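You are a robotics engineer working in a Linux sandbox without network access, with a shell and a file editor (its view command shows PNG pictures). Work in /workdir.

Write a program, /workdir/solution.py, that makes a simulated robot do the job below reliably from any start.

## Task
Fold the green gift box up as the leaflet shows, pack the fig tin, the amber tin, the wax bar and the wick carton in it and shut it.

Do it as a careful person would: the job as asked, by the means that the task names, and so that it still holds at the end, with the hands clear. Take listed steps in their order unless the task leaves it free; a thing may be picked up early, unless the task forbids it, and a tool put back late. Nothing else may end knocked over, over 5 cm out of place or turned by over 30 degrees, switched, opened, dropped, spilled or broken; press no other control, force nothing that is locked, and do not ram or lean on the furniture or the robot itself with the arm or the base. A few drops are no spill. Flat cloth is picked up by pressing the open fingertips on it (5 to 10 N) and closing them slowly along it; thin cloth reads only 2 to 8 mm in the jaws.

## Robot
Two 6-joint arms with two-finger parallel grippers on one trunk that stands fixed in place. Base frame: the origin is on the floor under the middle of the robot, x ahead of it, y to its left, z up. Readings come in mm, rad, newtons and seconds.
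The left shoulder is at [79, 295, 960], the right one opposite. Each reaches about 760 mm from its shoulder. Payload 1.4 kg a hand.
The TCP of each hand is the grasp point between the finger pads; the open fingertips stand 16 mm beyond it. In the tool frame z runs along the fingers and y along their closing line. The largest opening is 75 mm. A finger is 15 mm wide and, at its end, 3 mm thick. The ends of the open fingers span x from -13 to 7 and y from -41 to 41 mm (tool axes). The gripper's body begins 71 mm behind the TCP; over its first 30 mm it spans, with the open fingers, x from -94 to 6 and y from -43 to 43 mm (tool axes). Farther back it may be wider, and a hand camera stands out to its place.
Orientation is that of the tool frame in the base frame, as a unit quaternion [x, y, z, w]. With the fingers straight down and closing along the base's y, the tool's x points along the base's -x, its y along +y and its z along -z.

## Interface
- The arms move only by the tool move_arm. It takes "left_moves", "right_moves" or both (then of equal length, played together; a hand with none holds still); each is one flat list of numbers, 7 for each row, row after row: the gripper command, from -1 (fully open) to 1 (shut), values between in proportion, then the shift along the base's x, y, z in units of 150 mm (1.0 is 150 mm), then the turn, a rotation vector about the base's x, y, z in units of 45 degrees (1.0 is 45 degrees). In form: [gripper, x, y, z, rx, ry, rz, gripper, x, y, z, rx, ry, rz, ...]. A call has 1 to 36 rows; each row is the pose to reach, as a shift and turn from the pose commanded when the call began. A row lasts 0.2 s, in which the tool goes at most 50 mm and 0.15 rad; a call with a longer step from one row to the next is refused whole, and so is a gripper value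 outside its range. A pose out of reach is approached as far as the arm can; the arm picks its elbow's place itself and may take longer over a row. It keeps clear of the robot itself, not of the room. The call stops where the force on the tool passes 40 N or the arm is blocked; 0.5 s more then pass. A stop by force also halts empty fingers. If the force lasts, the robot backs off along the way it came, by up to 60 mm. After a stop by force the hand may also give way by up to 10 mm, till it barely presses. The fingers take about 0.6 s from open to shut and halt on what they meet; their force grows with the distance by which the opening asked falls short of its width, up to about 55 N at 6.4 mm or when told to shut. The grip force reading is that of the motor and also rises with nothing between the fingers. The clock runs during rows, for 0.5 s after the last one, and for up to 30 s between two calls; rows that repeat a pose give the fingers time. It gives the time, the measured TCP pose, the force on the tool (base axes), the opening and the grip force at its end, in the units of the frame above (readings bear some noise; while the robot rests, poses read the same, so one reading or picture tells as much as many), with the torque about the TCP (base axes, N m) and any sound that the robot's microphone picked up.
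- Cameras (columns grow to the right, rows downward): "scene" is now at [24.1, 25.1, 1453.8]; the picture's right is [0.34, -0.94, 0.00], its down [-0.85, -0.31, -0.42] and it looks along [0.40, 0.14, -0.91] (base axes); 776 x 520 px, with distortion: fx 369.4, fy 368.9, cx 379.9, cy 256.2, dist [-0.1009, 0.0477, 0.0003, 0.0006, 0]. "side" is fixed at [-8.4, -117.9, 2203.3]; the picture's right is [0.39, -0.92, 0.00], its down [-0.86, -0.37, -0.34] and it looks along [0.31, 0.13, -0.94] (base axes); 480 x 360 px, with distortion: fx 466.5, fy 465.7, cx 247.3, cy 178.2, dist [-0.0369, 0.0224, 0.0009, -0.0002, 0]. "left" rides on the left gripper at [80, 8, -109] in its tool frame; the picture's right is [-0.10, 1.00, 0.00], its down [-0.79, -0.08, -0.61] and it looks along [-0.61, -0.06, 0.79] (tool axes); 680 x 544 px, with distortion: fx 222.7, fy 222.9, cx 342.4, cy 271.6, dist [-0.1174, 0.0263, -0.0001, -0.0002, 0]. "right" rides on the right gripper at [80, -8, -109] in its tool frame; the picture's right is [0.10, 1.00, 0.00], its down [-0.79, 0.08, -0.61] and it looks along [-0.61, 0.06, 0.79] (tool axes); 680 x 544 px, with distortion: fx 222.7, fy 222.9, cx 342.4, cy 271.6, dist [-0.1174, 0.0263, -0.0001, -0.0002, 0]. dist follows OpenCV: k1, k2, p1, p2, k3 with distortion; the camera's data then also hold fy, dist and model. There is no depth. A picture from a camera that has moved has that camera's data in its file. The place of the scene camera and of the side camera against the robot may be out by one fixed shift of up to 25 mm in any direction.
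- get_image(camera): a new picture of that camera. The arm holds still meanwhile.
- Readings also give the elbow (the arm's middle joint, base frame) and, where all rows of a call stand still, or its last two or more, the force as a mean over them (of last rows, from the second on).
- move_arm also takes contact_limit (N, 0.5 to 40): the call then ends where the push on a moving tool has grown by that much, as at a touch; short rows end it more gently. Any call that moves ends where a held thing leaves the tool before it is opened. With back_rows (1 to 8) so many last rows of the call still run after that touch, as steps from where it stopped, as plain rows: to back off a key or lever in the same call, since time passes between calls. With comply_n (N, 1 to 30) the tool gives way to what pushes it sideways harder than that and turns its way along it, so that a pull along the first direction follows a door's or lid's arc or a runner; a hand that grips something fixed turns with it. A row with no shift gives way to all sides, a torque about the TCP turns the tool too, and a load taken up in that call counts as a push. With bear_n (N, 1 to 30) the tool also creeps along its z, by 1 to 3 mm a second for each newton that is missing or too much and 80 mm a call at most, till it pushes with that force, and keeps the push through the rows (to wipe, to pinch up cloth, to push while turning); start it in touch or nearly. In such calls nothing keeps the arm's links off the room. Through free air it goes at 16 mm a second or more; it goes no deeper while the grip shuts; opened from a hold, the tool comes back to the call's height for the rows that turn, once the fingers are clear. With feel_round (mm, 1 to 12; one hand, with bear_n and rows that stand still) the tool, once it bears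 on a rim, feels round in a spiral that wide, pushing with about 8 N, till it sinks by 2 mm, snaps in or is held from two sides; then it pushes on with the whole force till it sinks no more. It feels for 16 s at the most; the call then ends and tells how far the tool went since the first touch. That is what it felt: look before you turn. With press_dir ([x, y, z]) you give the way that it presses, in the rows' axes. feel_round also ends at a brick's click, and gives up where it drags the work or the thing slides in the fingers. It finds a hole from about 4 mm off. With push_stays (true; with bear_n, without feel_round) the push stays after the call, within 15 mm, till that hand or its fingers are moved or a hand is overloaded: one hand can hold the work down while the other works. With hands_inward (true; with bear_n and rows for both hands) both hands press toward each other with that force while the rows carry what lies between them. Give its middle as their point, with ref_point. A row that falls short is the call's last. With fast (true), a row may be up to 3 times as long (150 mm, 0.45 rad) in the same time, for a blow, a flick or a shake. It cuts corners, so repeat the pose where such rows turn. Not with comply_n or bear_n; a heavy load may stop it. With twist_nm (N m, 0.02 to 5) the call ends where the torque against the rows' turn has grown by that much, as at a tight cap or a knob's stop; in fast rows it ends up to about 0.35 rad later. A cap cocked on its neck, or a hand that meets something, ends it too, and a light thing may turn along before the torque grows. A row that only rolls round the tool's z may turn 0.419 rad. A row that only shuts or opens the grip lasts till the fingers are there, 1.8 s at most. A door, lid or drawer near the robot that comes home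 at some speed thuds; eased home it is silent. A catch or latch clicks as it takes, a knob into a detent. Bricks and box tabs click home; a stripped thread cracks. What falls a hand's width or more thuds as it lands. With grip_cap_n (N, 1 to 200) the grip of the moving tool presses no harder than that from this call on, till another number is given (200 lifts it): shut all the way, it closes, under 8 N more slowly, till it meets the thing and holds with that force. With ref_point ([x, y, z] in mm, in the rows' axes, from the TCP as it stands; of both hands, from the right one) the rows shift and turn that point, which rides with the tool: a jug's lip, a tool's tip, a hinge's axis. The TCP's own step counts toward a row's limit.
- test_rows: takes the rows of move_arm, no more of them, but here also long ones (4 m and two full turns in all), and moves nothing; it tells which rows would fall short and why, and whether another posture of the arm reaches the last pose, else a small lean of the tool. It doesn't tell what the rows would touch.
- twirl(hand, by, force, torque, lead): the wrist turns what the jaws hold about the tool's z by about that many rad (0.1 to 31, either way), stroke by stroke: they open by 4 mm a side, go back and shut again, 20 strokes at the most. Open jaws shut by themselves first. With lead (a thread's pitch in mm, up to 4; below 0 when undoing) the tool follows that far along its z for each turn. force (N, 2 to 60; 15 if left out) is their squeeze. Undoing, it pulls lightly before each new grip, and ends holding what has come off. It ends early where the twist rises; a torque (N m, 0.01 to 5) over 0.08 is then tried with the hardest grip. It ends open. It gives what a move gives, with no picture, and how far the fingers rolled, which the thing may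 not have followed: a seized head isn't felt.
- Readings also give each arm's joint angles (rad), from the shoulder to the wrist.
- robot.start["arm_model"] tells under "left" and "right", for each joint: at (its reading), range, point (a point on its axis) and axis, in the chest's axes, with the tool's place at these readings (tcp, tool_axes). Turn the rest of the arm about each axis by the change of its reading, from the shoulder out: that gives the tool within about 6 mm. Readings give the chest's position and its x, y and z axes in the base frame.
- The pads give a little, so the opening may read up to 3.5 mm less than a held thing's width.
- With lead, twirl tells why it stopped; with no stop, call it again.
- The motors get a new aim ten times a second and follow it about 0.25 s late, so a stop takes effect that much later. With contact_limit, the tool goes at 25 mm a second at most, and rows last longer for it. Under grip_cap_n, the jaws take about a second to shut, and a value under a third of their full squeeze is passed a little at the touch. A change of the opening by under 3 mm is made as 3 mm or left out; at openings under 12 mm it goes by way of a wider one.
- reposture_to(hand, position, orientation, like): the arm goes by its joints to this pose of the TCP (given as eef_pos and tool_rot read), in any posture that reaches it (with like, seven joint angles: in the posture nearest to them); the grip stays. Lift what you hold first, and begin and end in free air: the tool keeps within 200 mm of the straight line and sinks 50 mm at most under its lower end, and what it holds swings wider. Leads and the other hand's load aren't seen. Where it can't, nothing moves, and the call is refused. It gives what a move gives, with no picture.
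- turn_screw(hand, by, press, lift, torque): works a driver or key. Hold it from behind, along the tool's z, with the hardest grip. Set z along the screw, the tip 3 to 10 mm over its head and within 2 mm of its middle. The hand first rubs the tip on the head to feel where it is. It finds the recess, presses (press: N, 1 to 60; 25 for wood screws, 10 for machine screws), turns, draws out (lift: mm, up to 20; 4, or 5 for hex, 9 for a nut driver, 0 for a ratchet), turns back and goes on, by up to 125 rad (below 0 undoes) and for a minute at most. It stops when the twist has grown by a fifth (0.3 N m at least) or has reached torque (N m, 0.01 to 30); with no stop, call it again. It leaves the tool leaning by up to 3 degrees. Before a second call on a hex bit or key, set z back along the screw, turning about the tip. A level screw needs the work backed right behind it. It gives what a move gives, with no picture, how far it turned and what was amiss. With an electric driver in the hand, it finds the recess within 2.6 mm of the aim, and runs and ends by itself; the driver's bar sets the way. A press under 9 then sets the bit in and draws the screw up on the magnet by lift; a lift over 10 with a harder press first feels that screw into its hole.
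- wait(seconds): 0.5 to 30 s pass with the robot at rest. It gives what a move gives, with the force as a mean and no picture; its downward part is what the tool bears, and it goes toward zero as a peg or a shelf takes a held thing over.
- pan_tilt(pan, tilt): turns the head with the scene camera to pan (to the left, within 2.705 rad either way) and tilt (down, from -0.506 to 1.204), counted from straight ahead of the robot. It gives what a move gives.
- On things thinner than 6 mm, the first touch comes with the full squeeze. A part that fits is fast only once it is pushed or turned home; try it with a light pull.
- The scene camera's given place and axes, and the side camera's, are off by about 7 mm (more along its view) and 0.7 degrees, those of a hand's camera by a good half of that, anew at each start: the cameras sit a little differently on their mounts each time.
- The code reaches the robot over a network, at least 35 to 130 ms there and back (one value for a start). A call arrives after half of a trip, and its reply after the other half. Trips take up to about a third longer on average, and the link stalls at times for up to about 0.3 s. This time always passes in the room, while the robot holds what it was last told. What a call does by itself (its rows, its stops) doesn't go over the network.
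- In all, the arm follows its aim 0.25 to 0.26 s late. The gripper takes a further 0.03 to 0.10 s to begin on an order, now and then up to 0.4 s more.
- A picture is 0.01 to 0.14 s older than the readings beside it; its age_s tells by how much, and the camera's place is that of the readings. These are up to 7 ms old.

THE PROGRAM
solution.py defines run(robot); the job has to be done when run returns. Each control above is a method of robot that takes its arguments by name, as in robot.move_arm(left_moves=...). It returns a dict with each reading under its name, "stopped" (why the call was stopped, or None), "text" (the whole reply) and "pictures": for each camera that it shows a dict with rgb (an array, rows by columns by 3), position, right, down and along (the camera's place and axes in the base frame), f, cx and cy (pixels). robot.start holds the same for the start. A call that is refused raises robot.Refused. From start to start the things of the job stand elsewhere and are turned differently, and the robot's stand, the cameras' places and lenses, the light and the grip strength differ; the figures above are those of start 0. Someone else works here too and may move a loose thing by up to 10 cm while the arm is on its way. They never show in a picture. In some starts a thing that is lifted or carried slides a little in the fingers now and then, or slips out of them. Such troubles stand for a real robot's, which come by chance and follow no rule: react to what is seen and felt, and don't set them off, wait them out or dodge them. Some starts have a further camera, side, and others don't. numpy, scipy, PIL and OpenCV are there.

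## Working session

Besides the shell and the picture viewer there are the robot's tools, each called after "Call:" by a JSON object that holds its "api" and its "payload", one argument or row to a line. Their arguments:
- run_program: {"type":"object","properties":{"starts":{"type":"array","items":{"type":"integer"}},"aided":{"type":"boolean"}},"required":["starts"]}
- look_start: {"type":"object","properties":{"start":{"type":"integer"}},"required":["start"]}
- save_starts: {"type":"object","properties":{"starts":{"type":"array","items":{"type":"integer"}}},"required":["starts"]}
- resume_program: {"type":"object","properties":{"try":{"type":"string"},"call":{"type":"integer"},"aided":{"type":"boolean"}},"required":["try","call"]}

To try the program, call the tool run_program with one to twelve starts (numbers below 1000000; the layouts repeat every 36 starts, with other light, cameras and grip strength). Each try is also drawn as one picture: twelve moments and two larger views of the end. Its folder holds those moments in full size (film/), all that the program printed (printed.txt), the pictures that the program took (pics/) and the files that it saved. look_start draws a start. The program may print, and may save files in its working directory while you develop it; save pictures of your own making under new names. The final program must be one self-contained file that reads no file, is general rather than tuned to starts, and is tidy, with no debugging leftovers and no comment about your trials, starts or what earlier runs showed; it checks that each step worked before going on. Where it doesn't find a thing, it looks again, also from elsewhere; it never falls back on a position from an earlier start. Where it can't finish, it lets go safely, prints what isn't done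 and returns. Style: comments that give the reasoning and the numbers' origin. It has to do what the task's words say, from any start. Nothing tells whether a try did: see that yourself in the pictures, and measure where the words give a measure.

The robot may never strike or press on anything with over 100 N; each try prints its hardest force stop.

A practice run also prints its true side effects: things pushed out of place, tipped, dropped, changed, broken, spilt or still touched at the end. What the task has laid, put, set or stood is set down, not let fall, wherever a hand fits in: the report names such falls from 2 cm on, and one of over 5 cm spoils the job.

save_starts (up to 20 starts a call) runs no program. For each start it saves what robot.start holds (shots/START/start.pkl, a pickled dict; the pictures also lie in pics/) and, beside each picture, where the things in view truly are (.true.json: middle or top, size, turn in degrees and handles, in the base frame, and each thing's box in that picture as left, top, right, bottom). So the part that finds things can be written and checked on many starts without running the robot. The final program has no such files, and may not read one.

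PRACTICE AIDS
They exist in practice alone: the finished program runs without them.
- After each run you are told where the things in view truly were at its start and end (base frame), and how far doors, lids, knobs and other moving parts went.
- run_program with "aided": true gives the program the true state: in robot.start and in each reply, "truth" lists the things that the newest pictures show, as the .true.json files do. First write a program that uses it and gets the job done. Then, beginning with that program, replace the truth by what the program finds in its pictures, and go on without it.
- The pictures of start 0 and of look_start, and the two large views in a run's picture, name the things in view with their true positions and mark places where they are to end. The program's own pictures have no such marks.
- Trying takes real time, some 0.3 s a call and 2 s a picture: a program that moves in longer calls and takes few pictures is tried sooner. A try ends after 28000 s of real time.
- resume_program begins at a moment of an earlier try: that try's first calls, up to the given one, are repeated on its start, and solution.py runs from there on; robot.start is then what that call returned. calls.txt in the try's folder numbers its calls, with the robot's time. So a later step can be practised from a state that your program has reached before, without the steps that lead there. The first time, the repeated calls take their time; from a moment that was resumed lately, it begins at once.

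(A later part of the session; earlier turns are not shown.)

```bash
cd /workdir; cat new/d_moves.py
```

```text
class Hand:
    """One hand of the rig, with a frame of its own on the box: x ahead of the robot, y outward to the
    hand's side, z up. So one description of a way serves both hands and all flaps."""

    def __init__(self, rig, name, turn=0, origin=(0, 0)):
        self.rig, self.name, self.flip = rig, name, np.diag([1.0, SIDE[name], 1])
        self.M = rz(turn) @ self.flip
        self.origin = self.M @ (*origin, 0)

    def at(self, place, attitude, width=None, point=TIP, push=(0, 0, 0)):
        M = self.M
        return self.rig.at(self.origin + M @ place, M @ attitude @ self.flip, width, self.flip @ point, M @ push)

    def go(self, *way, **options):
        self.rig.move({self.name: way}, **options)

    def where(self, point=TIP):
        return (self.rig.where(self.name, self.flip @ point) - self.origin) @ self.M

    def attitude(self):
        return self.M.T @ self.rig.attitude(self.name) @ self.flip

    def look(self, *how):
        return self.rig.look(self.name, *how)

    def grip(self, width):
        """The next move starts with this order to the fingers."""
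        p, R, _, wrench = self.rig.aim[self.name]
        self.rig.aim[self.name] = p, R, width, wrench

    def rise(self):
        """Waypoints that take the push off and lead straight up, clear of the card."""
        if self.name in self.rig.parked:
            return []
        (x, y, z), R = self.where(), self.attitude()
        return [self.at((x, y, z), R), self.at((x, y, max(z, self.rig.ceiling())), R)]

    def park(self):
        self.rig.park(self.name)


def down(force):
    return 0, 0, -force


def ray(degrees):
    """In a crease's frame: the direction of its flap when that is folded by an angle."""
    return rx(degrees) @ Y


def corner(nod, y=0):
    """The part of a fingertip that meets the table when the hand leans forward by nod."""
    return 1.5 + 4.5 * np.clip(nod / 10, -1, 1), y, 16


def near(name, angle, span):
    """Guesses for a look: a fold at angles 10 degrees apart."""
    return [{name: a} for a in np.arange(max(0, angle - span), angle + span + 1, 10)]


# ---------------------------------------------------------------- sides and ears

def hold(hand, x, y, tilt=20, nod=0, force=14):
    """Pins the card to the table with the shut fingers."""
    R, tip = rx(-tilt) @ ry(-nod), corner(nod)
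    hand.go(*hand.rise(), hand.at((x, y, 75), R, 0, tip), hand.at((x, y, 14), R, 0, tip))
    hand.go(hand.at((x, y, 0), R, 0, tip), hand.at((x, y, 0), R, 0, tip, down(force)), step=8)


def pry(hand, nod=0, force=24, cap=12, tilt=26):
    def at(y, z, roll, width, finger, push=0):
        return hand.at((0, y, z), rx(roll) @ ry(-nod), width, corner(nod, finger), down(push))

    hand.go(*hand.rise(), at(WALL + 6, 75, -2, 75, 37.5))
    hand.go(at(WALL + 6, 10, -2, 75, 37.5), step=15)
    hand.look()
    y = WALL - 34.3
    hand.go(at(y + 1, 0, -2, 75, 0), at(y + 1, 0, -2, 75, 0, 7),
            *(at(y, 0, -2, w, 0, f) for w, f in ((70, 7), (65, 7), (65, 7), (65, force))), step=8, rest=0)
    hand.grip(0)
    y -= 32.5
    hand.go(*(at(y, 0, roll, 0, -31.5, force) for roll in (3, tilt)), rest=3, grip_cap_n=cap)
    hand.grip(75)
    hand.go(at(y, 0, tilt, 75, -31.5), at(y, 50, 10, 75, -31.5), grip_cap_n=200)
    hand.rig.unsure(2, 1)


def sweep(hand, name, peak, nod=0):
    rig, R, tip = hand.rig, rx(-38) @ ry(-nod), corner(nod)

    def arc(angle, radius, point, normal=0, radial=0):
        return hand.at(radius * ray(angle), R, 0, point, rx(angle) @ (0, -radial, normal))

    hand.go(*hand.rise(), hand.at((0, WALL + 15, 75), R, 0, tip), hand.at((0, WALL + 15, 25), R, 0, tip))
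    hand.go(hand.at((0, WALL + 11, 7), R, 0, tip), step=15)
    hand.look({name: 6})
    start = rig.folds[name]
    if start < 5:
        raise Blocked(f"the {name} lies too flat for a finger to get under it")
    if start < 45:
        y = WALL - 2 - 24 * ruler(start)[1]
        hand.go(hand.at((0, WALL + 7, 1), R, 0, tip), hand.at((0, y, 1), R, 0, tip), hand.at((0, y, 1), R, 0, tip, (0, -3, 0)), step=5)
        hand.go(*(arc(a, WALL, (tip[0], -4.5, 6), 4, 2.5) for a in np.arange(start + 3, 56, 8)), step=8)
    else:
        hand.go(arc(25, WALL - 10, (tip[0], -3, 16)), arc(45, WALL - 10, (tip[0], -3, 16)), step=10)
    hand.go(*(arc(a, WALL - 10, (tip[0], -3, 16), 4) for a in np.linspace(65, peak, 8)), step=10, rest=10)
    hand.go(*(arc(a, WALL - 10, tip) for a in np.linspace(peak - 10, 45, 6)), step=15)


def side_moves(rig, side, name, nod, pin, peak=160):
    """The hand of that name stands a side up, while the other pins the card at u = pin."""
    hand, fold = Hand(rig, name, 180 * (name != side), (0, HALF_V)), side + " side"
    if rig.folds[fold] < 6:
        pry(hand, nod)
        rig.folds[fold] = 12
        hand.park()
    holder = Hand(rig, OTHER[name], -rig.placed()[2])
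    hold(holder, *((pin, -15 * SIDE[side], 0) @ holder.M)[:2], nod=nod)
    sweep(hand, fold, peak, nod)


def ear_moves(rig, side, end, peak=165):
    """end is -1 for the front ear and 1 for the back ear."""
    hand, holder = Hand(rig, side), Hand(rig, OTHER[side])

    def arc(angle, off=4, force=0):
        tilt = np.interp(angle, (0, 90, 150), (25, 15, 5))
        R = lean(-70, tilt, -120) if end < 0 else lean(-90, tilt)
        c, s = ruler(angle)
        normal = np.array([end * s, c, 0])
        return np.array([end * (62.7 + 42 * c), 87 - 42 * s, 22]) + off * normal, R, 0, TIP, -force * normal

    hold(holder, *((92, 10, 15, 10) if end < 0 else (-62, 10, 15)))
    (u, v, z), R = arc(0, 24)[:2]
    hand.go(*hand.rise(), hand.at((u, v, 80), R, 0), hand.at((u, v, z), R), step=20)
    hand.go(*(hand.at(*arc(a, 4, 2.5)) for a in np.linspace(10, peak, 15)), step=10, rest=5)
    hand.go(*(hand.at(*arc(a, 8)) for a in range(peak, 49, -20)), step=15)


# ---------------------------------------------------------------- front and back wall

FACE, END = (1.5, -4.5, 6), (1.5, -3, 16)   # where the inner side of a shut fingertip meets a flap


def front_moves(rig):
    hand, holder = Hand(rig, "left", 90, (-60, HALF_U)), Hand(rig, "right")
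    R, length = rx(-38), 100.3

    def arc(angle, radius, point, normal=0, radial=0):
        return hand.at(radius * ray(angle), R, 0, point, rx(angle) @ (0, -radial, normal))

    def grasp(depth, angle, width=None, pitch=0, push=0):
        p = (WALL - depth) * ray(angle) + (25 - 240, HALF_V, 0)
        return holder.at(ry(pitch) @ p + (240, 0, 0), ry(pitch) @ rx(angle - 90) @ rz(180) @ ry(-35), width, push=down(push))

    def over(phi, tilt, gap, d=28, force=4):
        p = CARD / 2 * Z + WALL * ray(91) + 5.9 * ray(90 + min(phi, 90)) + d * ray(90 + phi) + 2 * ray(phi)
        width = (gap - p[1]) / ruler(tilt)[0]
        return hand.at(p, rx(-tilt), width, (1.5, -width / 2, 16), -force * ray(phi))

    holder.go(*holder.rise(), grasp(-35, rig.folds["right side"], 40))
    holder.look()
    holder.go(grasp(28, rig.folds["right side"]), step=15)
    holder.grip(0)
    holder.go(grasp(28, rig.folds["right side"]), rest=3)
    holder.go(grasp(28, 94))
    rig.folds["right side"] = 92
    rig.unsure(3, 1)
    hand.go(*hand.rise(), hand.at((0, length + 15, 75), R, 0), hand.at((0, length + 15, 25), R))
    hand.go(hand.at((0, length + 11, 7), R), step=15)
    hand.look()
    if rig.folds["front wall"] < 15:
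        holder.go(grasp(28, 94, pitch=6), step=10)
        hand.go(hand.at((0, length - 12, 4), R), step=8)
    rig.move({"right": [grasp(28, 94), grasp(28, 94, push=12)], "left": [arc(22, 92, FACE), arc(26, 90, FACE, 2, 2)]}, step=8)
    hand.go(arc(30, 75, FACE, 2, 2), arc(30, 49, FACE, 2, 2), step=8)
    hand.go(*(arc(a, 49, FACE, 4, 2) for a in (40, 48, 56)), step=8)
    hand.go(*(arc(a, 38, END, 4) for a in (65, 75, 85, 91)), step=8, rest=3)
    hand.go(hand.at((0, 4, 60), rx(-45), 0), over(0, 45, 25, 20), over(20, 45, 22, 16), over(40, 45, 18, 12, 6),
            over(60, 45, 15, 9, 8), over(80, 42, 12, 9, 10), over(95, 40, 9, 9, 10), step=10)
    hand.go(over(100, 40, 9, 18, 6), over(110, 36, 5), over(125, 32, 3), step=10)
    hand.go(over(140, 22, 2, 32, 2), step=10)
    hand.go(over(152, 8, 2, 38, 0), step=10)
    for y, z, tilt, width, rest in ((-9, 4, 0, 22, 3), (-6, 4, 0, 15, 3), (-3, 4, 0, 8.5, 5), (-3, 10, 2, 4, 3), (-3, 10, 2, 8.5, 4)):
        hand.go(hand.at((0, y, z), rx(tilt), width), rest=rest)
    y = hand.where()[1]
    hand.go(hand.at((0, y, 12), rx(0), 12), rest=3)
    hand.go(hand.at((0, y, 12), rx(0), 30), hand.at((0, y, 70), rx(0), 30), hand.at((80, y, 70), rz(20), 10), hand.at((115, y, 70), rz(60), 0))
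    rig.folds.update({"front wall": 90, "wall top": 78, "inner wall": 101, **dict.fromkeys(LOCKED[3:], 90)})
    hand.look(dict.fromkeys(LOCKED[:3], 4))
    hand.go(hand.at((115, -4, 50), rz(60), 0), step=8, rest=3)
    for force in (8, 16, 24, 30):
        hand.go(hand.at((115, -4, 50), rz(60), 0, push=down(force)), rest=3)
    hand.go(hand.at((115, -4, 50), rz(60)), hand.at((115, -4, 90), rz(60)))
    hand.park()
    holder.go(grasp(28, 90))
    holder.grip(40)
    holder.go(grasp(28, 90), grasp(28, 90), grasp(-35, 90), step=15)


LOCKED = ["front wall", "wall top", "inner wall", "left side", "right side", "left front ear", "right front ear"]


def clamp(rig):
    """The left hand takes the finished front wall, which is stiff enough to hold the box by, and
    slides the box to its stand."""
    holder = Hand(rig, "left", 90, (0, HALF_U))
    if not rig.clamped:
        holder.go(*holder.rise(), holder.at((0, -3, 80), rx(0), 36))
        holder.look()
        holder.go(holder.at((0, -3, 22), rx(0)), step=15)
        holder.grip(0)
        holder.go(holder.at((0, -3, 22), rx(0)), rest=3)
        rig.clamped = True
    if not rig.at_stand(6, 2):
        way = []
        for pose in np.linspace(rig.placed(), rig.stand, 5)[1:]:
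            rig.place(pose)
            way.append(holder.at((0, -3, 22), rx(0)))
        holder.go(*way, step=15, turn=0.08, rest=3)
        rig.unsure(3, 2)
        rig.look("scene")
    return holder


def unclamp(rig):
    if rig.clamped:
        holder, rig.clamped = Hand(rig, "left", 90, (0, HALF_U)), False
        holder.grip(24)
        holder.go(holder.at((0, -3, 22), rx(0)), rest=3)
        holder.go(holder.at((0, -3, 58), rx(0)), holder.at((0, 40, 80), rx(-15)), step=20)
        holder.park()
        rig.unsure(2, 1)


def back_moves(rig):
    holder, hand = clamp(rig), Hand(rig, "right", 90, (0, HALF_U))
    R, length = rx(-42), 211.8

    def arc(angle, radius, point, normal=0):
        return hand.at(radius * ray(angle), R, 0, point, normal * ray(angle + 90))

    def pitch(angle, push=0):
        return holder.at(rx(-angle) @ (0, -3, 22), rx(-angle), push=down(push))

    hand.go(*hand.rise(), hand.at((0, length + 20, 75), R, 0), hand.at((0, length + 15, 12), R))
    hand.look()
    holder.go(pitch(8), rest=3)
    hand.go(hand.at((0, length - 14, 5), R), step=8)
    holder.go(pitch(0), pitch(0, 6))
    hand.go(*(arc(a, r, FACE) for a, r in ((8, 210), (16, 211), (24, 212), (32, 212), (40, 212), (48, 212))), step=15)
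    hand.go(*(arc(a, 202, END, 1) for a in (56, 64, 72, 80, 88, 93)), step=15, rest=3)
    hand.go(*(arc(a, r, TIP) for a, r in ((80, 202), (70, 202), (60, 202), (45, 205), (42, 245))), step=20)
    rig.folds["back wall"] = 32


# ---------------------------------------------------------------- wings, flap and lid

# For each flap of the lid: where its crease is taken and how that lies, in the frame of the lid's
# crease; the box's turn and the hand's nod at which the right arm reaches it.
LID_FOLDS = {"left wing": ((82.1, 78, 0), -90, -122, 44), "right wing": ((-82.1, 78, 0), 90, -48, -25), "flap": ((-10, 123.2, 0), 0, -88, 20)}


def on_lid(rig, name, up, place, attitude, width, point, push=(0, 0, 0)):
    """A waypoint in the frame of a crease on the lid; up is 1 with the lid as it rests, 0 with it pressed flat."""
    crease, turn = LID_FOLDS[name][:2]
    wall = up * rig.folds["back wall"]
    L = rx(wall + up * rig.folds["lid"])
    C = L @ rz(turn)
    return Hand(rig, "right", 90, (0, HALF_U)).at(CARD / 2 * Z + WALL * ray(wall) + L @ crease + C @ place, C @ attitude, width, point, C @ push)


def bend_moves(rig, name):
    hand, nod = Hand(rig, "right"), LID_FOLDS[name][3]
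    peak, low = (108, 0.4) if name == "flap" else (115, 1)

    def at(place, roll, width, up=1.0):
        return on_lid(rig, name, up, place, rx(roll - 90) @ ry(-nod), width, corner(nod))

    def pinch(angle):
        return at(17 * ray(angle), angle, 0, np.interp(angle, (40, peak), (1, low)))

    clamp(rig)
    hand.go(*hand.rise(), at((0, 58, 12), 40, 40))
    hand.look()
    hand.go(at((0, 17, 0), 40, 40), step=20)
    hand.grip(0)
    hand.go(pinch(40), rest=3)
    hand.go(*(pinch(angle) for angle in (65, 85, peak)), rest=3)
    hand.go(pinch(85), pinch(60))
    hand.grip(30)
    hand.go(pinch(60), pinch(60), at(65 * ray(60), 60, 30))
    hand.look({"back wall": 6, name: 6}, near(name, 40, 40))


def flatten_moves(rig, name):
    hand, (nod, flip) = Hand(rig, "right"), (0, 1) if name == "left wing" else (-20, -1)

    def squeeze(y, z, push=18, up=0.0, lift=0, inward=0):
        w = np.hypot(y + 47, z)
        R = rx(np.degrees(np.arctan2(z, y + 47))) @ ry(-nod) @ rz(90 - 90 * flip)
        return on_lid(rig, name, up, (0, -47, lift), R, w, corner(flip * nod, -flip * w / 2), (0, -inward, -push))

    hand.go(*hand.rise(), squeeze(28, 0, 0, 0.5, 90))
    hand.look({name: 5})
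    hand.go(*(squeeze(28, 0, 0, up) for up in (1, 0.5, 0.1)), step=15)
    hand.go(squeeze(28, 2, 0), squeeze(28, 2), step=6)
    for y, z, force in ((17, 10, 0), (8, 22, 2), (-4, 27, 4), (-17, 22, 5), (-23, 13, 5), (-23, 3, 3), (-23, -2, 2)):
        hand.go(squeeze(y, z, inward=force), step=5, turn=0.07)
    hand.go(squeeze(-22, 13), squeeze(-15, 22), squeeze(-2, 27), squeeze(10, 15), squeeze(10, 0, 0, 0.3, 10), squeeze(10, 0, 0, 0.5, 70), step=15)
    rig.unsure(3, 2)
    hand.look({"back wall": 10, name: 6}, near(name, 80, 30))


def shut_moves(rig):
    hand, holder = Hand(rig, "right", 90, (0, HALF_U)), Hand(rig, "left", 90, (0, HALF_U))

    def lift(angle, radius, depth, force=0.0):
        return hand.at(radius * ray(angle), rx(-42) @ ry(-10), 0, (1.5, 0, 16 - depth), force * ray(angle + 90))

    def press(phi, radius, tilt, width, force=0, radial=0.0):
        nod = np.interp(phi, (110, 150), (10, 20))
        place = (-35, 0, WALL + CARD / 2) + radius * ray(phi) + 0.8 * ray(phi - 90)
        return hand.at(place, rx(tilt) @ ry(-nod), width, corner(nod, width / 2), force * ray(phi + 90) - radial * ray(phi))

    def pinch(phi, flap, radial):
        x, y = (36, 0) + 23 * ruler(flap)
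        return press(phi, 88, min(18, phi - 180 + np.degrees(np.arctan2(y, x))), np.hypot(x, y), 0, radial)

    def block(back, width, push=0):
        return holder.at((75, -5, 44) + back * ray(42), rx(-48), width, push=down(push))

    hand.go(*hand.rise(), hand.at((0, 240, 130), rx(-42) @ ry(-10), 0))
    hand.look()
    rest = rig.folds["back wall"]
    holder.go(*holder.rise(), block(50, 26))
    holder.look()
    holder.go(block(0, 26), step=12)
    holder.go(block(0, 14), rest=3)
    holder.go(block(0, 14, 8))
    hand.go(lift(rest - 6, 200, 14), lift(rest - 6, 172, 14))
    hand.go(*(lift(a, 172, 14) for a in np.arange(min(rest, 49), 50, 8)), step=15)
    hand.go(*(lift(a, 150, 0, 0.5) for a in (58, 66, 74, 82, 90)), step=15, rest=2)
    hand.go(press(100, 88, -60, 0), press(100, 88, -60, 54), step=8, rest=2)
    for phi, flap, radial in ((100, 55, 2), (102, 75, 3), (108, 92, 4), (112, 105, 4)):
        hand.go(pinch(phi, flap, radial), step=8, rest=2)
    for phi in (125, 138, 148, 154, 159, 163, 168):
        hand.go(pinch(phi, 105, 4.5), step=8)
    holder.go(block(0, 14), block(0, 22), block(0, 22), block(60, 22), step=12)
    rig.folds.update(SHUT)
    holder.park()
    hand.go(press(169, 88, 10, 48), press(171, 88, 0, 48), press(174, 88, -20, 48), step=6, rest=2)
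    for phi, force in ((178, 2), (182, 2), (182, 6)):
        hand.go(press(phi, 90, -20, 48, force), rest=3)
    hand.go(press(178, 90, -20, 48), press(171, 90, -20, 48), rest=3)


SHUT = dict.fromkeys(FOLDS, 90)
```

```bash
cd /workdir; cat new/e_plan.py new/f_steps.py
```

```text
# ---------------------------------------------------------------- planning

def inside_table(rig, points):
    """How far points lie inside the table's edges."""
    return np.minimum(points[..., :2] - rig.table, rig.table + TABLE_SIZE - points[..., :2]).min(-1)


def off_leaflet(rig, points):
    """How far points stay off the leaflet and the space behind it."""
    x, y, z = ((points - (*rig.leaflet[:2], TABLE)) @ rz(rig.leaflet[2])).T
    c, s = SHEET[1, 2], SHEET[1, 0]
    return np.max([z * s - x * c, -y, y - SHEET_SIZE[0], z - SHEET_SIZE[1] * c], 0).min()


def margin(rig, hand, p, R):
    """How safe a pose is: 1 with ample reach and room, 0 at a limit. Walls and furniture stand some
    100 mm beyond the table's ends and right behind it."""
    points = np.vstack([p + HULL @ R.T, p])
    x, y = (points[:, :2] - rig.table).T
    return min(leeway(hand, p, R) / 0.15, room(p, R) / 10, off_leaflet(rig, points) / 25,
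               (TABLE_SIZE[0] - x.max()) / 20, (y.min() + 100) / 20, (TABLE_SIZE[1] + 100 - y.max()) / 20)


class Rehearsal(Rig):
    """Goes through moves without the robot, and notes what they ask of the hands and where the card is."""

    def __init__(self, pose, folds, moves):
        self.x, self.P, self.stand = np.zeros(36), np.zeros((36, 36)), np.array(pose, float)
        self.folds, self.parked = {**dict.fromkeys(FOLDS, 0), **folds}, set(HANDS)
        self.aim, self.clamped, self.moments, self.card, self.pressed = {}, False, [], [], [self.stand * (1, 1, 0)]
        self.place(pose)
        moves(self)

    def pose(self, hand, x=None):
        return self.aim[hand][:2]

    def look(self, *_):
        self.card.append(self.rims())

    def park(self, hand):
        self.parked.add(hand)

    def move(self, ways, **_):
        self.parked -= set(ways)
        for hand, way in ways.items():
            for waypoint in way:
                self.aim[hand] = p, R, _, wrench = waypoint
                self.pressed += [p + R @ TIP] * int(wrench[2] < -5.5)
                self.moments.append([(name, *self.pose(name)) for name in (hand, OTHER[hand]) if name not in self.parked])

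    def shift(self, pose):
        """The turn and shift that take the rehearsal to another pose of the box."""
        B = rz(pose[2] - self.stand[2])
        return B, (*pose[:2], 0) - B @ (*self.stand[:2], 0)

    def margin(self, rig, pose, least=-np.inf):
        """The least margin of all moments, up to 1; the count ends once it is below least."""
        B, t = self.shift(pose)
        worst = min(1, off_leaflet(rig, np.vstack(self.card) @ B.T + t) / 20, inside_table(rig, self.pressed @ B.T + t).min() / 8)
        for moment in self.moments:
            poses = [(hand, B @ p + t, B @ R) for hand, p, R in moment]
            worst = min(worst, margin(rig, *poses[0]))
            if len(poses) == 2 and min(leeway(*pose) for pose in poses) > -9:
                worst = min(worst, (cdist(bones(*poses[0]), bones(*poses[1])).min() - APART) / 20)
            if worst < least:
                break
        return worst

    def footprint(self, pose):
        """Points of the table that the card covers or that the hands pass lower over than a tin is high."""
        points = np.vstack([*self.card, *(np.vstack([p + HULL @ R.T, p + R @ TIP]) for (_, p, R), *_ in self.moments)])
        B, t = self.shift(pose)
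        return (points[points[:, 2] < TABLE + 34] @ B.T + t)[:, :2]


APART = 100


def choose_stand(rig, rehearsal, wish):
    """The pose of the box at which the rehearsed moves have the best margin, less a price for its
    distance from a wish."""
    poses = np.array(list(product(range(320, 451, 10), range(-100, 121, 20), rehearsal.stand[2] + np.array([-8, 0, 8]))))
    prices = np.linalg.norm((poses - wish) / (300, 300, 40), axis=1)
    best = -np.inf, wish
    for price, pose in zip(np.sort(prices), poses[prices.argsort()]):
        if 1 - price > best[0]:
            best = max(best, (rehearsal.margin(rig, pose, best[0] + price) - price, pose), key=lambda option: option[0])
    return best[1]


def swept(folds, start, end):
    """Points of the table that the card covers on its way from one pose to another."""
    points = rim_points(frames(folds), RIM_POINT[::5], RIM_PANEL[::5])
    points = np.vstack([points[points[:, 2] < 34], (0, 0, 0), (175, 0, 0) if not folds.get("back wall") else (0, 0, 0)])
    return np.vstack([(points @ rz(yaw).T)[:, :2] + (x, y) for x, y, yaw in np.linspace(start, end, 16)])


def haul(rig):
    """Slides the box to its stand, held by a standing side; a wide turn takes several holds."""
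    for _ in range(7):
        if rig.at_stand(12, 4):
            return

        def grasp(side, roll, nod, f, depth, width=None, lift=0):
            angle, (x, y, yaw) = rig.folds[side + " side"], rig.placed() + f * (rig.stand - rig.placed())
            tip, M = (WALL - depth) * ray(angle) + (0, HALF_V, lift), np.diag([1, SIDE[side], 1])
            R = rz(yaw) @ M @ rx(angle - 90) @ M @ rz(roll) @ ry(-nod) @ DOWN
            return (x, y, rig.box()[1][2]) + rz(yaw) @ M @ tip - R @ TIP, R, width, np.zeros(6)

        steps, options = np.linspace(0, 1, 13), []
        for name, side, roll, nod in product(HANDS, HANDS, (0, 180), (0, 15, 30)):
            if rig.folds[side + " side"] > 60:
                margins = np.minimum.accumulate([min(margin(rig, name, *grasp(side, roll, nod, f, depth)[:2]) for depth in (28, -30)) for f in steps])
                n = (margins > 0.7).sum()
                options.append((n, min(margins[n - 1], 3) - nod / 30, name, (side, roll, nod)))
        n, _, name, how = max(options)
        if n < 2:
            break
        hand, steps = Hand(rig, name), steps[:n]
        rig.park(OTHER[name])
        hand.go(*hand.rise(), grasp(*how, 0, -30, 40))
        hand.look()
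        hand.go(grasp(*how, 0, 28), step=15)
        hand.grip(0)
        hand.go(grasp(*how, 0, 28), rest=3)
        hand.go(*(grasp(*how, f, 28, lift=3) for f in steps), grasp(*how, steps[-1], 28), step=20, turn=0.08)
        rig.place(rig.placed() + steps[-1] * (rig.stand - rig.placed()))
        rig.unsure(5, 3)
        hand.grip(40)
        hand.go(grasp(*how, 0, 28), grasp(*how, 0, 28), grasp(*how, 0, -30), step=15)
        hand.look()
        hand.park()
    raise Unfinished("the box could not be moved to where the hands can work on it")


# ---------------------------------------------------------------- the goods

# Places in the box (u, v), in the order of packing, and the hand that packs each. They leave 18 mm to
# the sides for the fingers and the wings, and 11 mm to the front wall for the flap.
SEATS = {"fig tin": (-23, -42, "right"), "amber tin": (30, -42, "right"), "wax bar": (3, 49, "left"), "wick carton": (3, 6.5, "left")}
GRIP_HEIGHT, PACK_NOD = 7, 20


def across(name):
    return np.ptp(GOODS[name][0][:, 1])


def top_rim(name, pose):
    """Points round the top of a thing that lies at a pose."""
    top = GOODS[name][0][GOODS[name][0][:, 2] > 0]
    if len(top) == 4:
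        top = np.vstack([np.linspace(top[i], top[j], 8) for i, j in ((0, 1), (1, 3), (3, 2), (2, 0))])
    return top * (1, 1, 2) @ rz(pose[2]).T + (*pose[:2], TABLE)


def over(rig, place, z, yaw, nod, width=None):
    """A waypoint with the fingertips z over a place of the table; the hand faces and leans toward yaw."""
    R = rz(yaw) @ ry(-nod) @ DOWN
    return np.array([*place[:2], rig.box()[1][2] + z]) - R @ TIP, R, width, np.zeros(6)


def seat(rig, name):
    """The pose of a thing in the box; its yaw is also the way that the hand faces as it puts it there."""
    (u, v, hand), (B, origin) = SEATS[name], rig.box()
    return np.array([*(origin + B @ (u, v, 0))[:2], rig.placed()[2] + 180 * (hand == "right")])


def seat_moves(rig):
    for name, (*_, hand) in SEATS.items():
        pose = seat(rig, name)
        rig.move({hand: [over(rig, pose, z, pose[2], PACK_NOD) for z in (75, GRIP_HEIGHT)]})
        rig.park(hand)


def obstacles(rig, name):
    """Points on the standing card and on the other goods."""
    rims = rig.rims()
    return np.vstack([rims[rims[:, 2] > TABLE + 6], *(top_rim(other, pose) for other, pose in rig.goods.items() if other != name),
                      (0, 0, 0)])


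def shortfall(points, others, gap):
    """How much higher points would have to be to clear all others that lie within a gap of them in plan."""
    return ((others[:, 2] + 6 - points[:, 2:]) * (cdist(points[:, :2], others[:, :2]) < gap)).max()


def grip_margin(rig, name, hand, place, yaw, nod, others):
    """How safely a hand can come down round a thing at a place."""
    p, R = over(rig, place, GRIP_HEIGHT, yaw, nod)[:2]
    fingers = np.array([(x, side * (across(name) / 2 + 13), z) for side in (-1, 1) for x, z in ((2, 16), (-8, 6), (-25, -15), (2, -15))])
    if shortfall(p + HULL @ R.T, others, 28) > 0 or shortfall(p + fingers @ R.T, others, 10) > 0:
        return -1
    return min(1.5, margin(rig, hand, p, R), margin(rig, hand, p + 60 * Z, R))


def grips(rig, name, hand, pose, nods):
    """The ways (margin, yaw, nod) to take a thing that lies at a pose, best first."""
    others = obstacles(rig, name)
    yaws = range(-180, 180, 20) if "tin" in name else (pose[2], pose[2] + 180)
    return sorted(((grip_margin(rig, name, hand, pose, yaw, nod, others) - abs(nod - PACK_NOD) / 100 - abs(wrap(yaw)) / 2000, yaw, nod)
                   for yaw in yaws for nod in nods), reverse=True)


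def sight(rig, name, view, least=0.8):
    pose, goodness = locate_good(view, name, lambda place: inside_table(rig, place) > 0)
    if goodness > least:
        rig.goods[name] = pose
    return goodness > least


def find_goods(rig, names):
    """Looks for things from ever more places, till each has been seen in full."""
    missing, views = set(names), []

    def search(camera):
        if missing:
            views.append(rig.over_table(camera))
            missing.difference_update([name for name in missing if sight(rig, name, views[-1])])

    for camera in ("scene", *HANDS):
        search(camera)
    if missing:
        unclamp(rig)
        rig.stand_back()
        for camera in ("scene", *HANDS):
            search(camera)
    for hand, (x, y, yaw) in product(HANDS, ((300, 260, -60), (300, 100, 0), (400, 260, -30), (330, 100, 70))):
        waypoint = over(rig, (x, SIDE[hand] * y), 190, SIDE[hand] * yaw, 0, 75)
        if missing and margin(rig, hand, *waypoint[:2]) > 0.5:
            rig.park(OTHER[hand])
            rig.move({hand: [waypoint]})
            search(hand)
    for name in missing:
        if not any(sight(rig, name, view, least) for least in (0.72, 0.6) for view in views):
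            raise Unfinished(f"the {name} is not to be seen")


def fetch(rig, name, hand, yaw, nod):
    """Takes hold of a thing after a last look from close by. Returns its yaw against the hand's."""
    before, arm = rig.goods[name], Hand(rig, hand)
    rig.park(OTHER[hand])
    arm.go(*arm.rise(), over(rig, before, rig.ceiling(), yaw, nod, across(name) + 22), over(rig, before, 55, yaw, nod), grip_cap_n=200)
    if not sight(rig, name, rig.over_table(hand), 0.72) or np.linalg.norm((rig.goods[name] - before)[:2]) > 25:
        raise Blocked(f"the {name} is not where it was")
    pose = rig.goods[name]
    yaw += 0 if "tin" in name else wrap(pose[2] - yaw, 180)
    arm.go(over(rig, pose, 32, yaw, nod), over(rig, pose, GRIP_HEIGHT, yaw, nod), step=12)
    arm.grip(0)
    # 12 N hold all four things and leave no dent in the wax or the carton.
    arm.go(over(rig, pose, GRIP_HEIGHT, yaw, nod), rest=5, grip_cap_n=12)
    if abs(rig.opening(hand) - across(name) + 1) > 4:
        raise Blocked(f"the {name} is not between the fingers")
    return yaw


def carry(rig, name, hand, start, end, nod, lowest, detours=()):
    """Carries a held thing from one pose to over another, on the way that is the lowest."""
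    others, options = obstacles(rig, name), []
    for detour in ([], *([d] for d in detours)):
        corners = [start, *([*d[:2], end[2]] for d in detour), end]
        way = [over(rig, pose, 0, pose[2], nod) for pose in corners]
        poses = [between(a[:2], b[:2], f) for a, b in zip(way, way[1:]) for f in np.linspace(0, 1, 15)]
        load = (GOODS[name][0] + (0, 0, 9 - GRIP_HEIGHT)) @ ry(-nod) @ DOWN + TIP
        z = max(lowest, *(shortfall(p + np.vstack([HULL, load]) @ R.T, others, 28) + 8 for p, R in poses))
        options.append((z + 5 * len(detour) + 200 * (min(margin(rig, hand, p + z * Z, R) for p, R, *_ in way) < 0.2), z, corners))
    _, z, corners = min(options, key=lambda option: option[0])
    rig.move({hand: [over(rig, pose, z, pose[2], nod) for pose in corners]}, step=25, carrying=True)


def set_down(rig, name, hand, pose, nod, opening):
    arm = Hand(rig, hand)
    arm.go(over(rig, pose, 30, pose[2], nod), step=15, rest=0, carrying=True)
    arm.go(over(rig, pose, GRIP_HEIGHT - 1, pose[2], nod), step=8, carrying=True)
    arm.grip(rig.opening(hand) + opening)
    arm.go(over(rig, pose, GRIP_HEIGHT, pose[2], nod), rest=3, grip_cap_n=200)
    arm.go(over(rig, pose, 70, pose[2], nod), step=15)
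    rig.goods[name] = pose


def clearance(name, pose, zone):
    return cdist(np.vstack([top_rim(name, pose)[:, :2], pose[:2]]), zone).min()


def plan_aside(rig, name, now, later):
    """The hand, its grip and the pose for a thing that has to leave a zone, and if it can also a later one."""
    hand, start, others = SEATS[name][2], rig.goods[name], obstacles(rig, name)
    ways = grips(rig, name, hand, start, (-30, -15, 0, 10, 20, 30, 40))
    spots = PLAN[::5, ::5, :2].reshape(-1, 2)
    spots = spots[inside_table(rig, spots) > 38]
    gaps = [cKDTree(zone).query(spots)[0] - across(name) / 2 for zone in (now, later, others[:, :2])]
    worth = np.minimum(gaps[0], 30) / 15 + np.minimum(gaps[1], 30) / 20 - np.linalg.norm(spots - start[:2], axis=1) / 1000
    best = -np.inf, None
    for k in np.argsort(-worth):
        if worth[k] + 1.5 < best[0]:
            break
        if gaps[0][k] > 5 and gaps[2][k] > 28 and np.linalg.norm(spots[k] - SHOULDER[:2] * (1, -SIDE[hand])) < 650:
            for yaw in range(-135, 136, 30):
                pose = np.array([*spots[k], yaw])
                if grip_margin(rig, name, hand, pose, yaw, PACK_NOD, others) > 0.3:
                    spare = min(clearance(name, pose, now), 30) / 15 + min(clearance(name, pose, later), 30) / 20 \
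                        - np.linalg.norm(pose[:2] - start[:2]) / 1000
                    for value, *grip in {way[2]: way for way in ways[::-1] if way[0] > 0}.values():
                        value = spare + 1.5 * min(1, value, *(grip_margin(rig, name, hand, pose, yaw, nod, others) for nod in {grip[1], PACK_NOD}))
                        best = max(best, (value, (hand, *grip, pose)), key=lambda option: option[0])
    if best[1] is None:
        raise Unfinished(f"there is no place to put the {name} out of the way")
    return best[1]


def put_aside(rig, name, now, later):
    hand, yaw, nod, pose = plan_aside(rig, name, now, later)
    yaw = fetch(rig, name, hand, yaw, nod)
    carry(rig, name, hand, [*rig.goods[name][:2], yaw], pose, nod, 25)
    set_down(rig, name, hand, pose, nod, 16)


def in_box(rig, name):
    B, origin = rig.box()
    return (np.abs((top_rim(name, rig.goods[name]) - origin) @ B)[:, :2] < (HALF_U + 4, HALF_V + 4)).all()


def pack_one(rig, name):
    hand, (B, origin) = SEATS[name][2], rig.box()
    value, yaw, nod = grips(rig, name, hand, rig.goods[name], [PACK_NOD])[0]
    if value < 0.1:
        return put_aside(rig, name, rig.rims()[:, :2], rig.rims()[:, :2])
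    yaw = fetch(rig, name, hand, yaw, nod)
    carry(rig, name, hand, [*rig.goods[name][:2], yaw], seat(rig, name), nod, 70, [origin + B @ (u, v, 0) for u in (0, 60) for v in (-150, 150)])
    rig.look(hand)
    set_down(rig, name, hand, seat(rig, name), nod, 6)
    sight(rig, name, rig.over_table(hand))


# ---------------------------------------------------------------- the job

def let_go(rig):
    """Opens the fingers a little and takes both hands away."""
    for hand in HANDS:
        if hand not in rig.parked:
            arm = Hand(rig, hand)
            arm.grip(min(75, rig.opening(hand) + 20))
            arm.go(arm.rise()[0], rest=3, grip_cap_n=200)
            arm.park()
    rig.clamped = False


def inspect(rig, guesses=({},)):
    """Measures the box with the hands away; if it is not where it was, it is searched on the whole table."""
    rig.park("right")
    if not rig.clamped:
        rig.park("left")
    rig.unsure(3, 2)
    loose = {fold: 6 for guess in guesses for fold in guess}
    try:
        if rig.look("scene", loose, guesses):
            return
    except Blocked:
        pass
    unclamp(rig)
    rig.stand_back()
    view = rig.over_table("scene")
    pose = locate_box(view, rig.folds, rig.placed())[0]
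    rig.place((*pose[:2], wrap(pose[2] + 90) - 90))
    rig.unsure(8, 2)
    try:
        rig.look("scene", loose, guesses, view)
    except Blocked:
        raise Unfinished("the box is not in any state that is known")


def attempt(rig, what, step, check, tries=4):
    """Does a step till its check, which looks for itself, is content."""
    for count in range(tries):
        try:
            step(count)
        except Blocked as why:
            print(f"{what}: {why}")
            let_go(rig)
        if check():
            return
    raise Unfinished(f"could not {what}")


def fold_step(rig, fold, step, least):
    """A step that leaves a fold at an angle of at least so many degrees."""
    def check():
        rig.play[fold] = 2
        inspect(rig, near(fold, 60, 60))
        return rig.folds[fold] > least

    attempt(rig, f"fold the {fold}", step, check)


def make_room(rig, now, later):
    """Puts aside the goods that lie in a zone of the table."""
    def away(name):
        return clearance(name, rig.goods[name], now) > 4

    def check(name):
        if not sight(rig, name, rig.over_table(SEATS[name][2])):
            find_goods(rig, [name])
        return away(name)

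    for _ in GOODS:
        names = [name for name in GOODS if not away(name)]
        if names:
            name = max(names, key=lambda name: grips(rig, name, SEATS[name][2], rig.goods[name], (0, 20))[0][0])
            attempt(rig, f"put the {name} aside", lambda _: put_aside(rig, name, now, later), lambda: check(name))


def survey(rig):
    """Finds the blank, the table and the leaflet, and calibrates both arms on the blank."""
    for hand in HANDS:
        view, (p, R) = View(rig.robot.start["pictures"][hand]), rig.reading(hand)
        rig.mount[hand] = fit_mount(view, R.T @ view.R, (view.t - p) @ R)[:2]
    rig.stand_back()
    rig.read(rig.robot.pan_tilt(pan=0.0, tilt=1.05))
    view = rig.over_table("scene")
    pose = locate_box(view, {}, (400, 0))[0]
    rig.place((*pose[:2], wrap(pose[2] + 90) - 90))
    rig.unsure(20, 2)
    rig.P[BOX, BOX][2, 2] = 9
    rig.look("scene", view=view)

    def find_site():
        rig.leaflet = locate_leaflet(rig.over_table("scene", view), rig.placed())[0]
        rig.table = locate_table(view, [rig.placed()[:2], rig.leaflet[:2]])

    find_site()
    for name in HANDS:
        hand = Hand(rig, name, -rig.placed()[2])
        for place, R in (((0, 100, 130), lean(0, 0)), ((-100, 80, 60), lean(-70, 25, -100)),
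                         ((60, 100, 70), lean(-90, 30, 30)), ((-20, 40, 50), lean(90, 15))):
            options = (hand.at(np.add(place, (dx, dy, 0)), R) for dx, dy in sorted(product(range(-160, 121, 40), (-80, -40, 0, 40, 80)), key=np.linalg.norm))
            waypoint = next((option for option in options if margin(rig, name, *option[:2]) > 1), None)
            if waypoint:
                hand.go(waypoint)
                hand.look()
        hand.park()
    find_site()
    find_goods(rig, [name for name in GOODS if not sight(rig, name, view)])


def plan(rig):
    """Chooses who stands the first side up where the blank lies, and a stand for the box in each later
    stage. Returns that choice, the stands, and the zone of the table that each stage needs."""
    pose, options = rig.placed(), []
    for how in product(HANDS, HANDS, (0, 15, 30), (0, -70, 70, -130, 160)):
        rehearsal = Rehearsal(pose, {}, lambda r: side_moves(r, *how))
        options.append((rehearsal.margin(rig, pose) - how[2] / 150 - abs(how[3]) / 800, how, rehearsal))
    _, first, rehearsal = max(options, key=lambda option: option[0])
    stands, zones = {"first side": pose}, {"first side": rehearsal.footprint(pose)}

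    def each(*moves):
        def do(r):
            for move, *how in moves:
                move(r, *how)
                r.parked = set(HANDS) - ({"left"} if r.clamped else set())
        return do

    # The lid needs 285 mm to swing round to the right, and the tins a strip beyond that.
    y = max(20, rig.table[1] + 365)
    second = OTHER[first[0]]
    sides = {side + " side": 90 for side in HANDS}
    ears = {fold: 90 for fold in FOLDS if "side" in fold or "ear" in fold}
    tray = {**ears, **dict.fromkeys(LOCKED, 90), "back wall": 32}
    stages = [("ears", {first[0] + " side": 90}, (385, y - 20, 0), each((side_moves, second, second, 0, 0), *((ear_moves, *how) for how in product(HANDS, (-1, 1))))),
              ("walls", ears, (380, y, -88), each((front_moves,), (back_moves,))),
              *((name, tray, (370, 0, yaw), each((bend_moves, name))) for name, (_, _, yaw, _) in LID_FOLDS.items()),
              ("lid", {**tray, **dict.fromkeys(LID_FOLDS, 60)}, (370, 20, -88),
               each((flatten_moves, "left wing"), (flatten_moves, "right wing"), (seat_moves,), (shut_moves,)))]
    for name, folds, wish, moves in stages:
        rehearsal = Rehearsal((0, 0, wish[2]), folds, moves)
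        before, pose = pose, choose_stand(rig, rehearsal, np.array(wish))
        flat = swept({**folds, "back wall": 0}, pose, pose) if name == "lid" else np.zeros((0, 2))
        stands[name], zones[name] = pose, np.vstack([rehearsal.footprint(pose), swept(folds, before, pose), flat])
        rig.margins[name] = rehearsal.margin(rig, pose)
    return first, stands, zones


def begin(rig, stage):
    """Clears the table for a stage."""
    rig.stand, now = rig.stands[stage], rig.zones.pop(stage)
    make_room(rig, now, np.vstack([now, *rig.zones.values()]))


def stage_survey(rig):
    survey(rig)
    rig.margins = {}
    rig.first, rig.stands, rig.zones = plan(rig)


def stage_sides(rig):
    begin(rig, "first side")
    first, second = rig.first[0], OTHER[rig.first[0]]
    fold_step(rig, first + " side", lambda count: side_moves(rig, *rig.first), 72)
    begin(rig, "ears")
    fold_step(rig, second + " side", lambda count: (haul(rig), side_moves(rig, second, second, 0, 0)), 72)


def stage_ears(rig):
    for side, (end, ear) in product(HANDS, ((-1, " front ear"), (1, " back ear"))):
        fold_step(rig, side + ear, lambda count: (haul(rig), ear_moves(rig, side, end)), 65)


def stage_front(rig):
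    def check():
        inspect(rig, [dict(zip(LOCKED, angles)) for angles in ((90, 90, 90), (50, 50, 60), (50, 50, 20), (50, 0, 0), (25, 5, 5), (0, 0, 0))])
        return rig.folds["front wall"] > 82 and "click" in rig.heard

    begin(rig, "walls")
    attempt(rig, "fold and lock the front wall", lambda count: (haul(rig), front_moves(rig)), check)
    rig.folds.update(dict.fromkeys(LOCKED, 90))
    rig.play = {fold: sd for fold, sd in rig.play.items() if fold not in LOCKED}


def stage_back(rig):
    rig.play["lid"] = 2
    fold_step(rig, "back wall", lambda count: back_moves(rig), 15)
    rig.play["back wall"] = 4


def stage_bend(rig):
    for name in LID_FOLDS:
        begin(rig, name)
        fold_step(rig, name, lambda count: bend_moves(rig, name), 42)


def settle_box(rig):
    if not rig.at_stand(20, 5):
        clamp(rig)
    unclamp(rig)


def stage_wings(rig):
    begin(rig, "lid")
    for name in ("left wing", "right wing"):
        attempt(rig, f"crease the {name}", lambda count: (settle_box(rig), flatten_moves(rig, name)), lambda: rig.folds[name] > 90)


def stage_pack(rig):
    def check(name):
        if not in_box(rig, name):
            find_goods(rig, [name])
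        return in_box(rig, name)

    for name in SEATS:
        attempt(rig, f"pack the {name}", lambda count: pack_one(rig, name), lambda: check(name))


def stage_shut(rig):
    open_ = {fold: rig.folds[fold] for fold in ("back wall", "lid", *LID_FOLDS)}

    def check():
        inspect(rig, [{fold: 90 for fold in open_}, *({**open_, "back wall": wall, "lid": lid} for wall in (30, 50, 70) for lid in (0, 20, 40, 60))])
        return rig.folds["back wall"] + rig.folds["lid"] > 174

    inspect(rig)
    attempt(rig, "shut the lid", lambda count: (settle_box(rig), shut_moves(rig)), check, 2)


STAGES = [stage_survey, stage_sides, stage_ears, stage_front, stage_back, stage_bend, stage_wings, stage_pack, stage_shut]
```

```bash
cd /workdir; cat new/dev.py; cat tmp/m.py
```

```text
import pickle, glob
LOG=open('log.txt','w')
def log(*a): print(*a,file=LOG,flush=True)
np.set_printoptions(linewidth=200,formatter={'float':lambda x:'%.0f'%x})
def f1(v,n=1): return '['+' '.join('%.*f'%(n,x) for x in v)+']'
def short(n): return ''.join(w[0] for w in n.split())
LONG={short(n):n for n in FOLDS}; LONG.update(lf='flap',llw='left wing',rlw='right wing')
def draw(view,folds,sc=1):
    im=cv2.resize(np.clip(view.rgb*min(2.2,150/np.percentile(view.rgb,75)),0,255).astype(np.uint8),None,fx=sc,fy=sc,interpolation=cv2.INTER_CUBIC)
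    for n,(Rn,tn) in frames(folds).items():
        poly=PANELS[n][3]; pts=np.vstack([np.linspace(a,b,8) for a,b in zip(poly,np.roll(poly,-1,0))])
        uv=np.clip((view.project(np.c_[pts,0*pts[:,0]]@Rn.T+tn)+.5)*sc-.5,-5000,5000)
        cv2.polylines(im,[(uv*16).astype(np.int32)],True,(255,0,255),1,cv2.LINE_AA,4)
    return im
class Tap:
    def __init__(s,robot): s.r=robot; s.start=robot.start; s.Refused=robot.Refused; s.truth={}; s.n=0; s.fresh=set(); s.take(robot.start)
    def take(s,r):
        t=r.get('truth') or []
        t=t.get('things',[]) if isinstance(t,dict) else t
        if t: s.fresh={x['name'][15:].replace('lid ','') for x in t}
        for x in t: s.truth[x['name']]=x
    def __getattr__(s,k):
        def f(**kw):
            r=getattr(s.r,k)(**kw); s.n+=1; s.take(r)
            for l in r.get('text','').split('\n'):
                if re.search('click|sound|heard|thud|crack',l): log('    SOUND',s.n,l[:150])
            if r.get('stopped'): log('    STOP',s.n,r['stopped'][11:70])
            return r
        return f
class DevRig(Rig):
    quiet=False; cheat=False
    def load(s,run,name):
        d=pickle.load(open(sorted(glob.glob(f'/workdir/runs/{run}*/state_{name}.pkl'))[0],'rb')); tr=s.robot.truth
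        s.robot.n=d.pop('_n'); s.robot.truth=d.pop('_truth'); s.robot.truth.update(tr); s.__dict__.update(d)
    def save(s,name):
        d={k:v for k,v in s.__dict__.items() if k not in ('robot','reply','last','q')}; d['_n']=s.robot.n; d['_truth']=s.robot.truth
        pickle.dump(d,open(f'state_{name}.pkl','wb')); log('SAVED',name,'at call',s.robot.n)
    def tfolds(s):
        return {n[15:].replace('lid ','') :t['now'] for n,t in s.robot.truth.items() if n.startswith('green') and 'now' in t}
    def angles(s):
        now={short(n):a for n,a in s.tfolds().items()}; old=s.__dict__.setdefault('told',{}); b=s.robot.truth.get('green gift box')
        out=['%s=%.0f'%(n,a) for n,a in sorted(now.items()) if abs(a-old.get(n,0))>1.4]; old.update({n:a for n,a in now.items() if abs(a-old.get(n,0))>1.4})
        if b:
            c=np.r_[b['centre'],wrap(b['yaw']+90),b['tilt']]
            if np.abs(c-old.get('box',0)).max()>1.1: out.append('BOX'+str(c)); old['box']=c
        return ' '.join(out)
    def tbox(s):
        b=s.robot.truth.get('green gift box')
        if not b: return ''
        B,o=s.box(); return 'box %s %.0f off %s %.1f%s'%(o[:2],np.degrees(s.x[35]),o+.75*Z-b['centre'],wrap(np.degrees(s.x[35])-b['yaw']-90),' tilt %s'%b['tilt'] if b['tilt'] else '')
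    def look(s,name,loose=None,guesses=({},),view=None):
        p0=s.where(name) if name in HANDS else 0; before=dict(s.folds); fit='RAISED'
        try:
            fit=Rig.look(s,name,loose,guesses,view); return fit
        finally:
            v,f=s.last; tf=s.tfolds()
            pickle.dump((name,s.pic,v.R,v.t,before,s.folds,tf,f and (f.correction,f.folds),s.robot.truth.get('green gift box')),open('look_%03d.pkl'%s.robot.n,'wb'))
            bad=[n for n in FOLDS if n in tf and n in s.robot.fresh and abs(s.folds[n]-tf[n])>5]
            log('   look',s.robot.n,name[0],'NONE' if fit is None else fit if fit=='RAISED' else '','%d/%d'%(f.fits.sum(),len(f.fits)) if f else '',s.where(name)-p0 if name in HANDS else '',s.tbox(),
                ' '.join('%s=%.0f(%.0f)'%(short(n),s.folds[n],tf.get(n,np.nan)) for n in {*(loose or ()),*bad}),'OFF' if bad else '')
    def picture(s,name):
        v=Rig.picture(s,name); s.pic=s.robot.n; return v
    def move(s,ways,note='',pt=TIP,**kw):
        B,o=s.box(); rows=s.sample(ways,kw.get('step',30),kw.get('turn',.11))
        for h in rows:
            m=min(leeway(h,*r[:2]) for r in rows[h])
            if m<0.04: log('LIMIT',h,round(m,2))
        try: Rig.move(s,ways,**kw)
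        finally:
            r=s.reply
            extra=[l[:170].replace('hand out of reach, approached as far as the arm can','SHORT') for l in r['text'].split('\n') if not l.startswith(('t:','left_','right_','chest','head','left joints','right joints'))]
            for h in rows:
                p,R=rows[h][-1][:2]
                if extra or note or not s.quiet: log(' .',s.robot.n,note,h[0],(p+R@pt-o)@B,'is',s.where(h,pt),'F',s.force(h),'w%.1f g%.0f'%(s.opening(h),r[h+'_grip_force']),extra or '',s.angles())
def start(robot,state=None):
    r=DevRig(Tap(robot))
    if state: r.load(*state)
    return r

import time,traceback
_attempt,_sight=attempt,sight
def attempt(rig,what,step,check,tries=4):
    def st(c):
        log('TRY',what,c,'call',rig.robot.n)
        try: step(c)
        except Blocked as e: log('BLOCKED',e); raise
    def ch():
        ok=check(); log('  =>',what,ok,'|',' '.join('%s=%.0f'%(short(n),a) for n,a in rig.tfolds().items() if abs(a)>3)); return ok
    _attempt(rig,what,st,ch,tries)
def sight(rig,name,view,least=0.8):
    pose,q=locate_good(view,name,lambda place: inside_table(rig,place)>0); t=rig.robot.truth.get(name); b=rig.robot.truth.get('green gift box')
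    ok=_sight(rig,name,view,least)
    log('   sight',rig.robot.n,name,'%.2f'%q,pose if pose is not None else '',*(('off',pose[:2]-t['centre'][:2]-(rig.box()[1]-b['centre'])[:2],'z',t['centre'][2],'tilt',t['tilt']) if t and pose is not None else ()))
    return ok
def devrun(robot,state=None,last=None,quiet=False):
    r=start(robot,state); r.quiet=quiet; names=[f.__name__[6:] for f in STAGES]; t0=time.time()
    try:
        for f in STAGES[names.index(state[1])+1 if state else 0:names.index(last)+1 if last else None]:
            f(r); r.save(f.__name__[6:])
            if f is stage_survey: log('PLAN',r.table,r.leaflet,r.first,*('%s%.1f'%(r.stands[n],r.margins[n]) for n in r.margins))
        let_go(r); log('END OK')
    except Exception as e:
        log('END',type(e).__name__,e); log(traceback.format_exc()[-900:] if not isinstance(e,Unfinished) else '')
    r.picture('scene'); b=r.robot.truth.get('green gift box')
    if b: log('FINAL',' '.join('%s=%.0f'%(short(n),a) for n,a in r.tfolds().items()),*[(np.array(t['centre'])-b['centre'])@rz(b['yaw']+90) for t in map(r.robot.truth.get,GOODS) if t],'calls',r.robot.n,'%.0fs'%(time.time()-t0))
import sys,cv2,numpy as np,glob
# usage: m.py run cols scale names...   (hand pictures are turned upright)
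run=sorted(glob.glob(f'/workdir/runs/{sys.argv[1]}*'))[-1]; cols=int(sys.argv[2]); sc=float(sys.argv[3]); names=sys.argv[4:]
fs=sorted(glob.glob(run+'/pics/*.png'))
if names and names[0].startswith('last'): fs=fs[-int(names[0][4:]):]
elif names: fs=[f for n in names for f in fs if n in f.split('/')[-1]]
else: fs=[f for f in fs if '/000_' not in f]
ims=[]
for f in fs:
    im=cv2.imread(f)
    if 'left' in f or 'right' in f: im=im[::-1,::-1]
    elif 'scene' in f: im=im[:,48:728]
    im=np.clip(im*min(2.0,150/np.percentile(im,75)),0,255).astype(np.uint8)
    im=cv2.resize(im,(int(680*sc),int(544*sc)),interpolation=cv2.INTER_AREA if sc<1 else cv2.INTER_CUBIC)
    cv2.putText(im,f.split('/')[-1][:-4],(4,18),0,0.6,(0,255,255),2); ims.append(im)
while len(ims)%cols: ims.append(ims[0]*0)
cv2.imwrite('/workdir/tmp/a.png',np.vstack([np.hstack(ims[i:i+cols]) for i in range(0,len(ims),cols)]))
```

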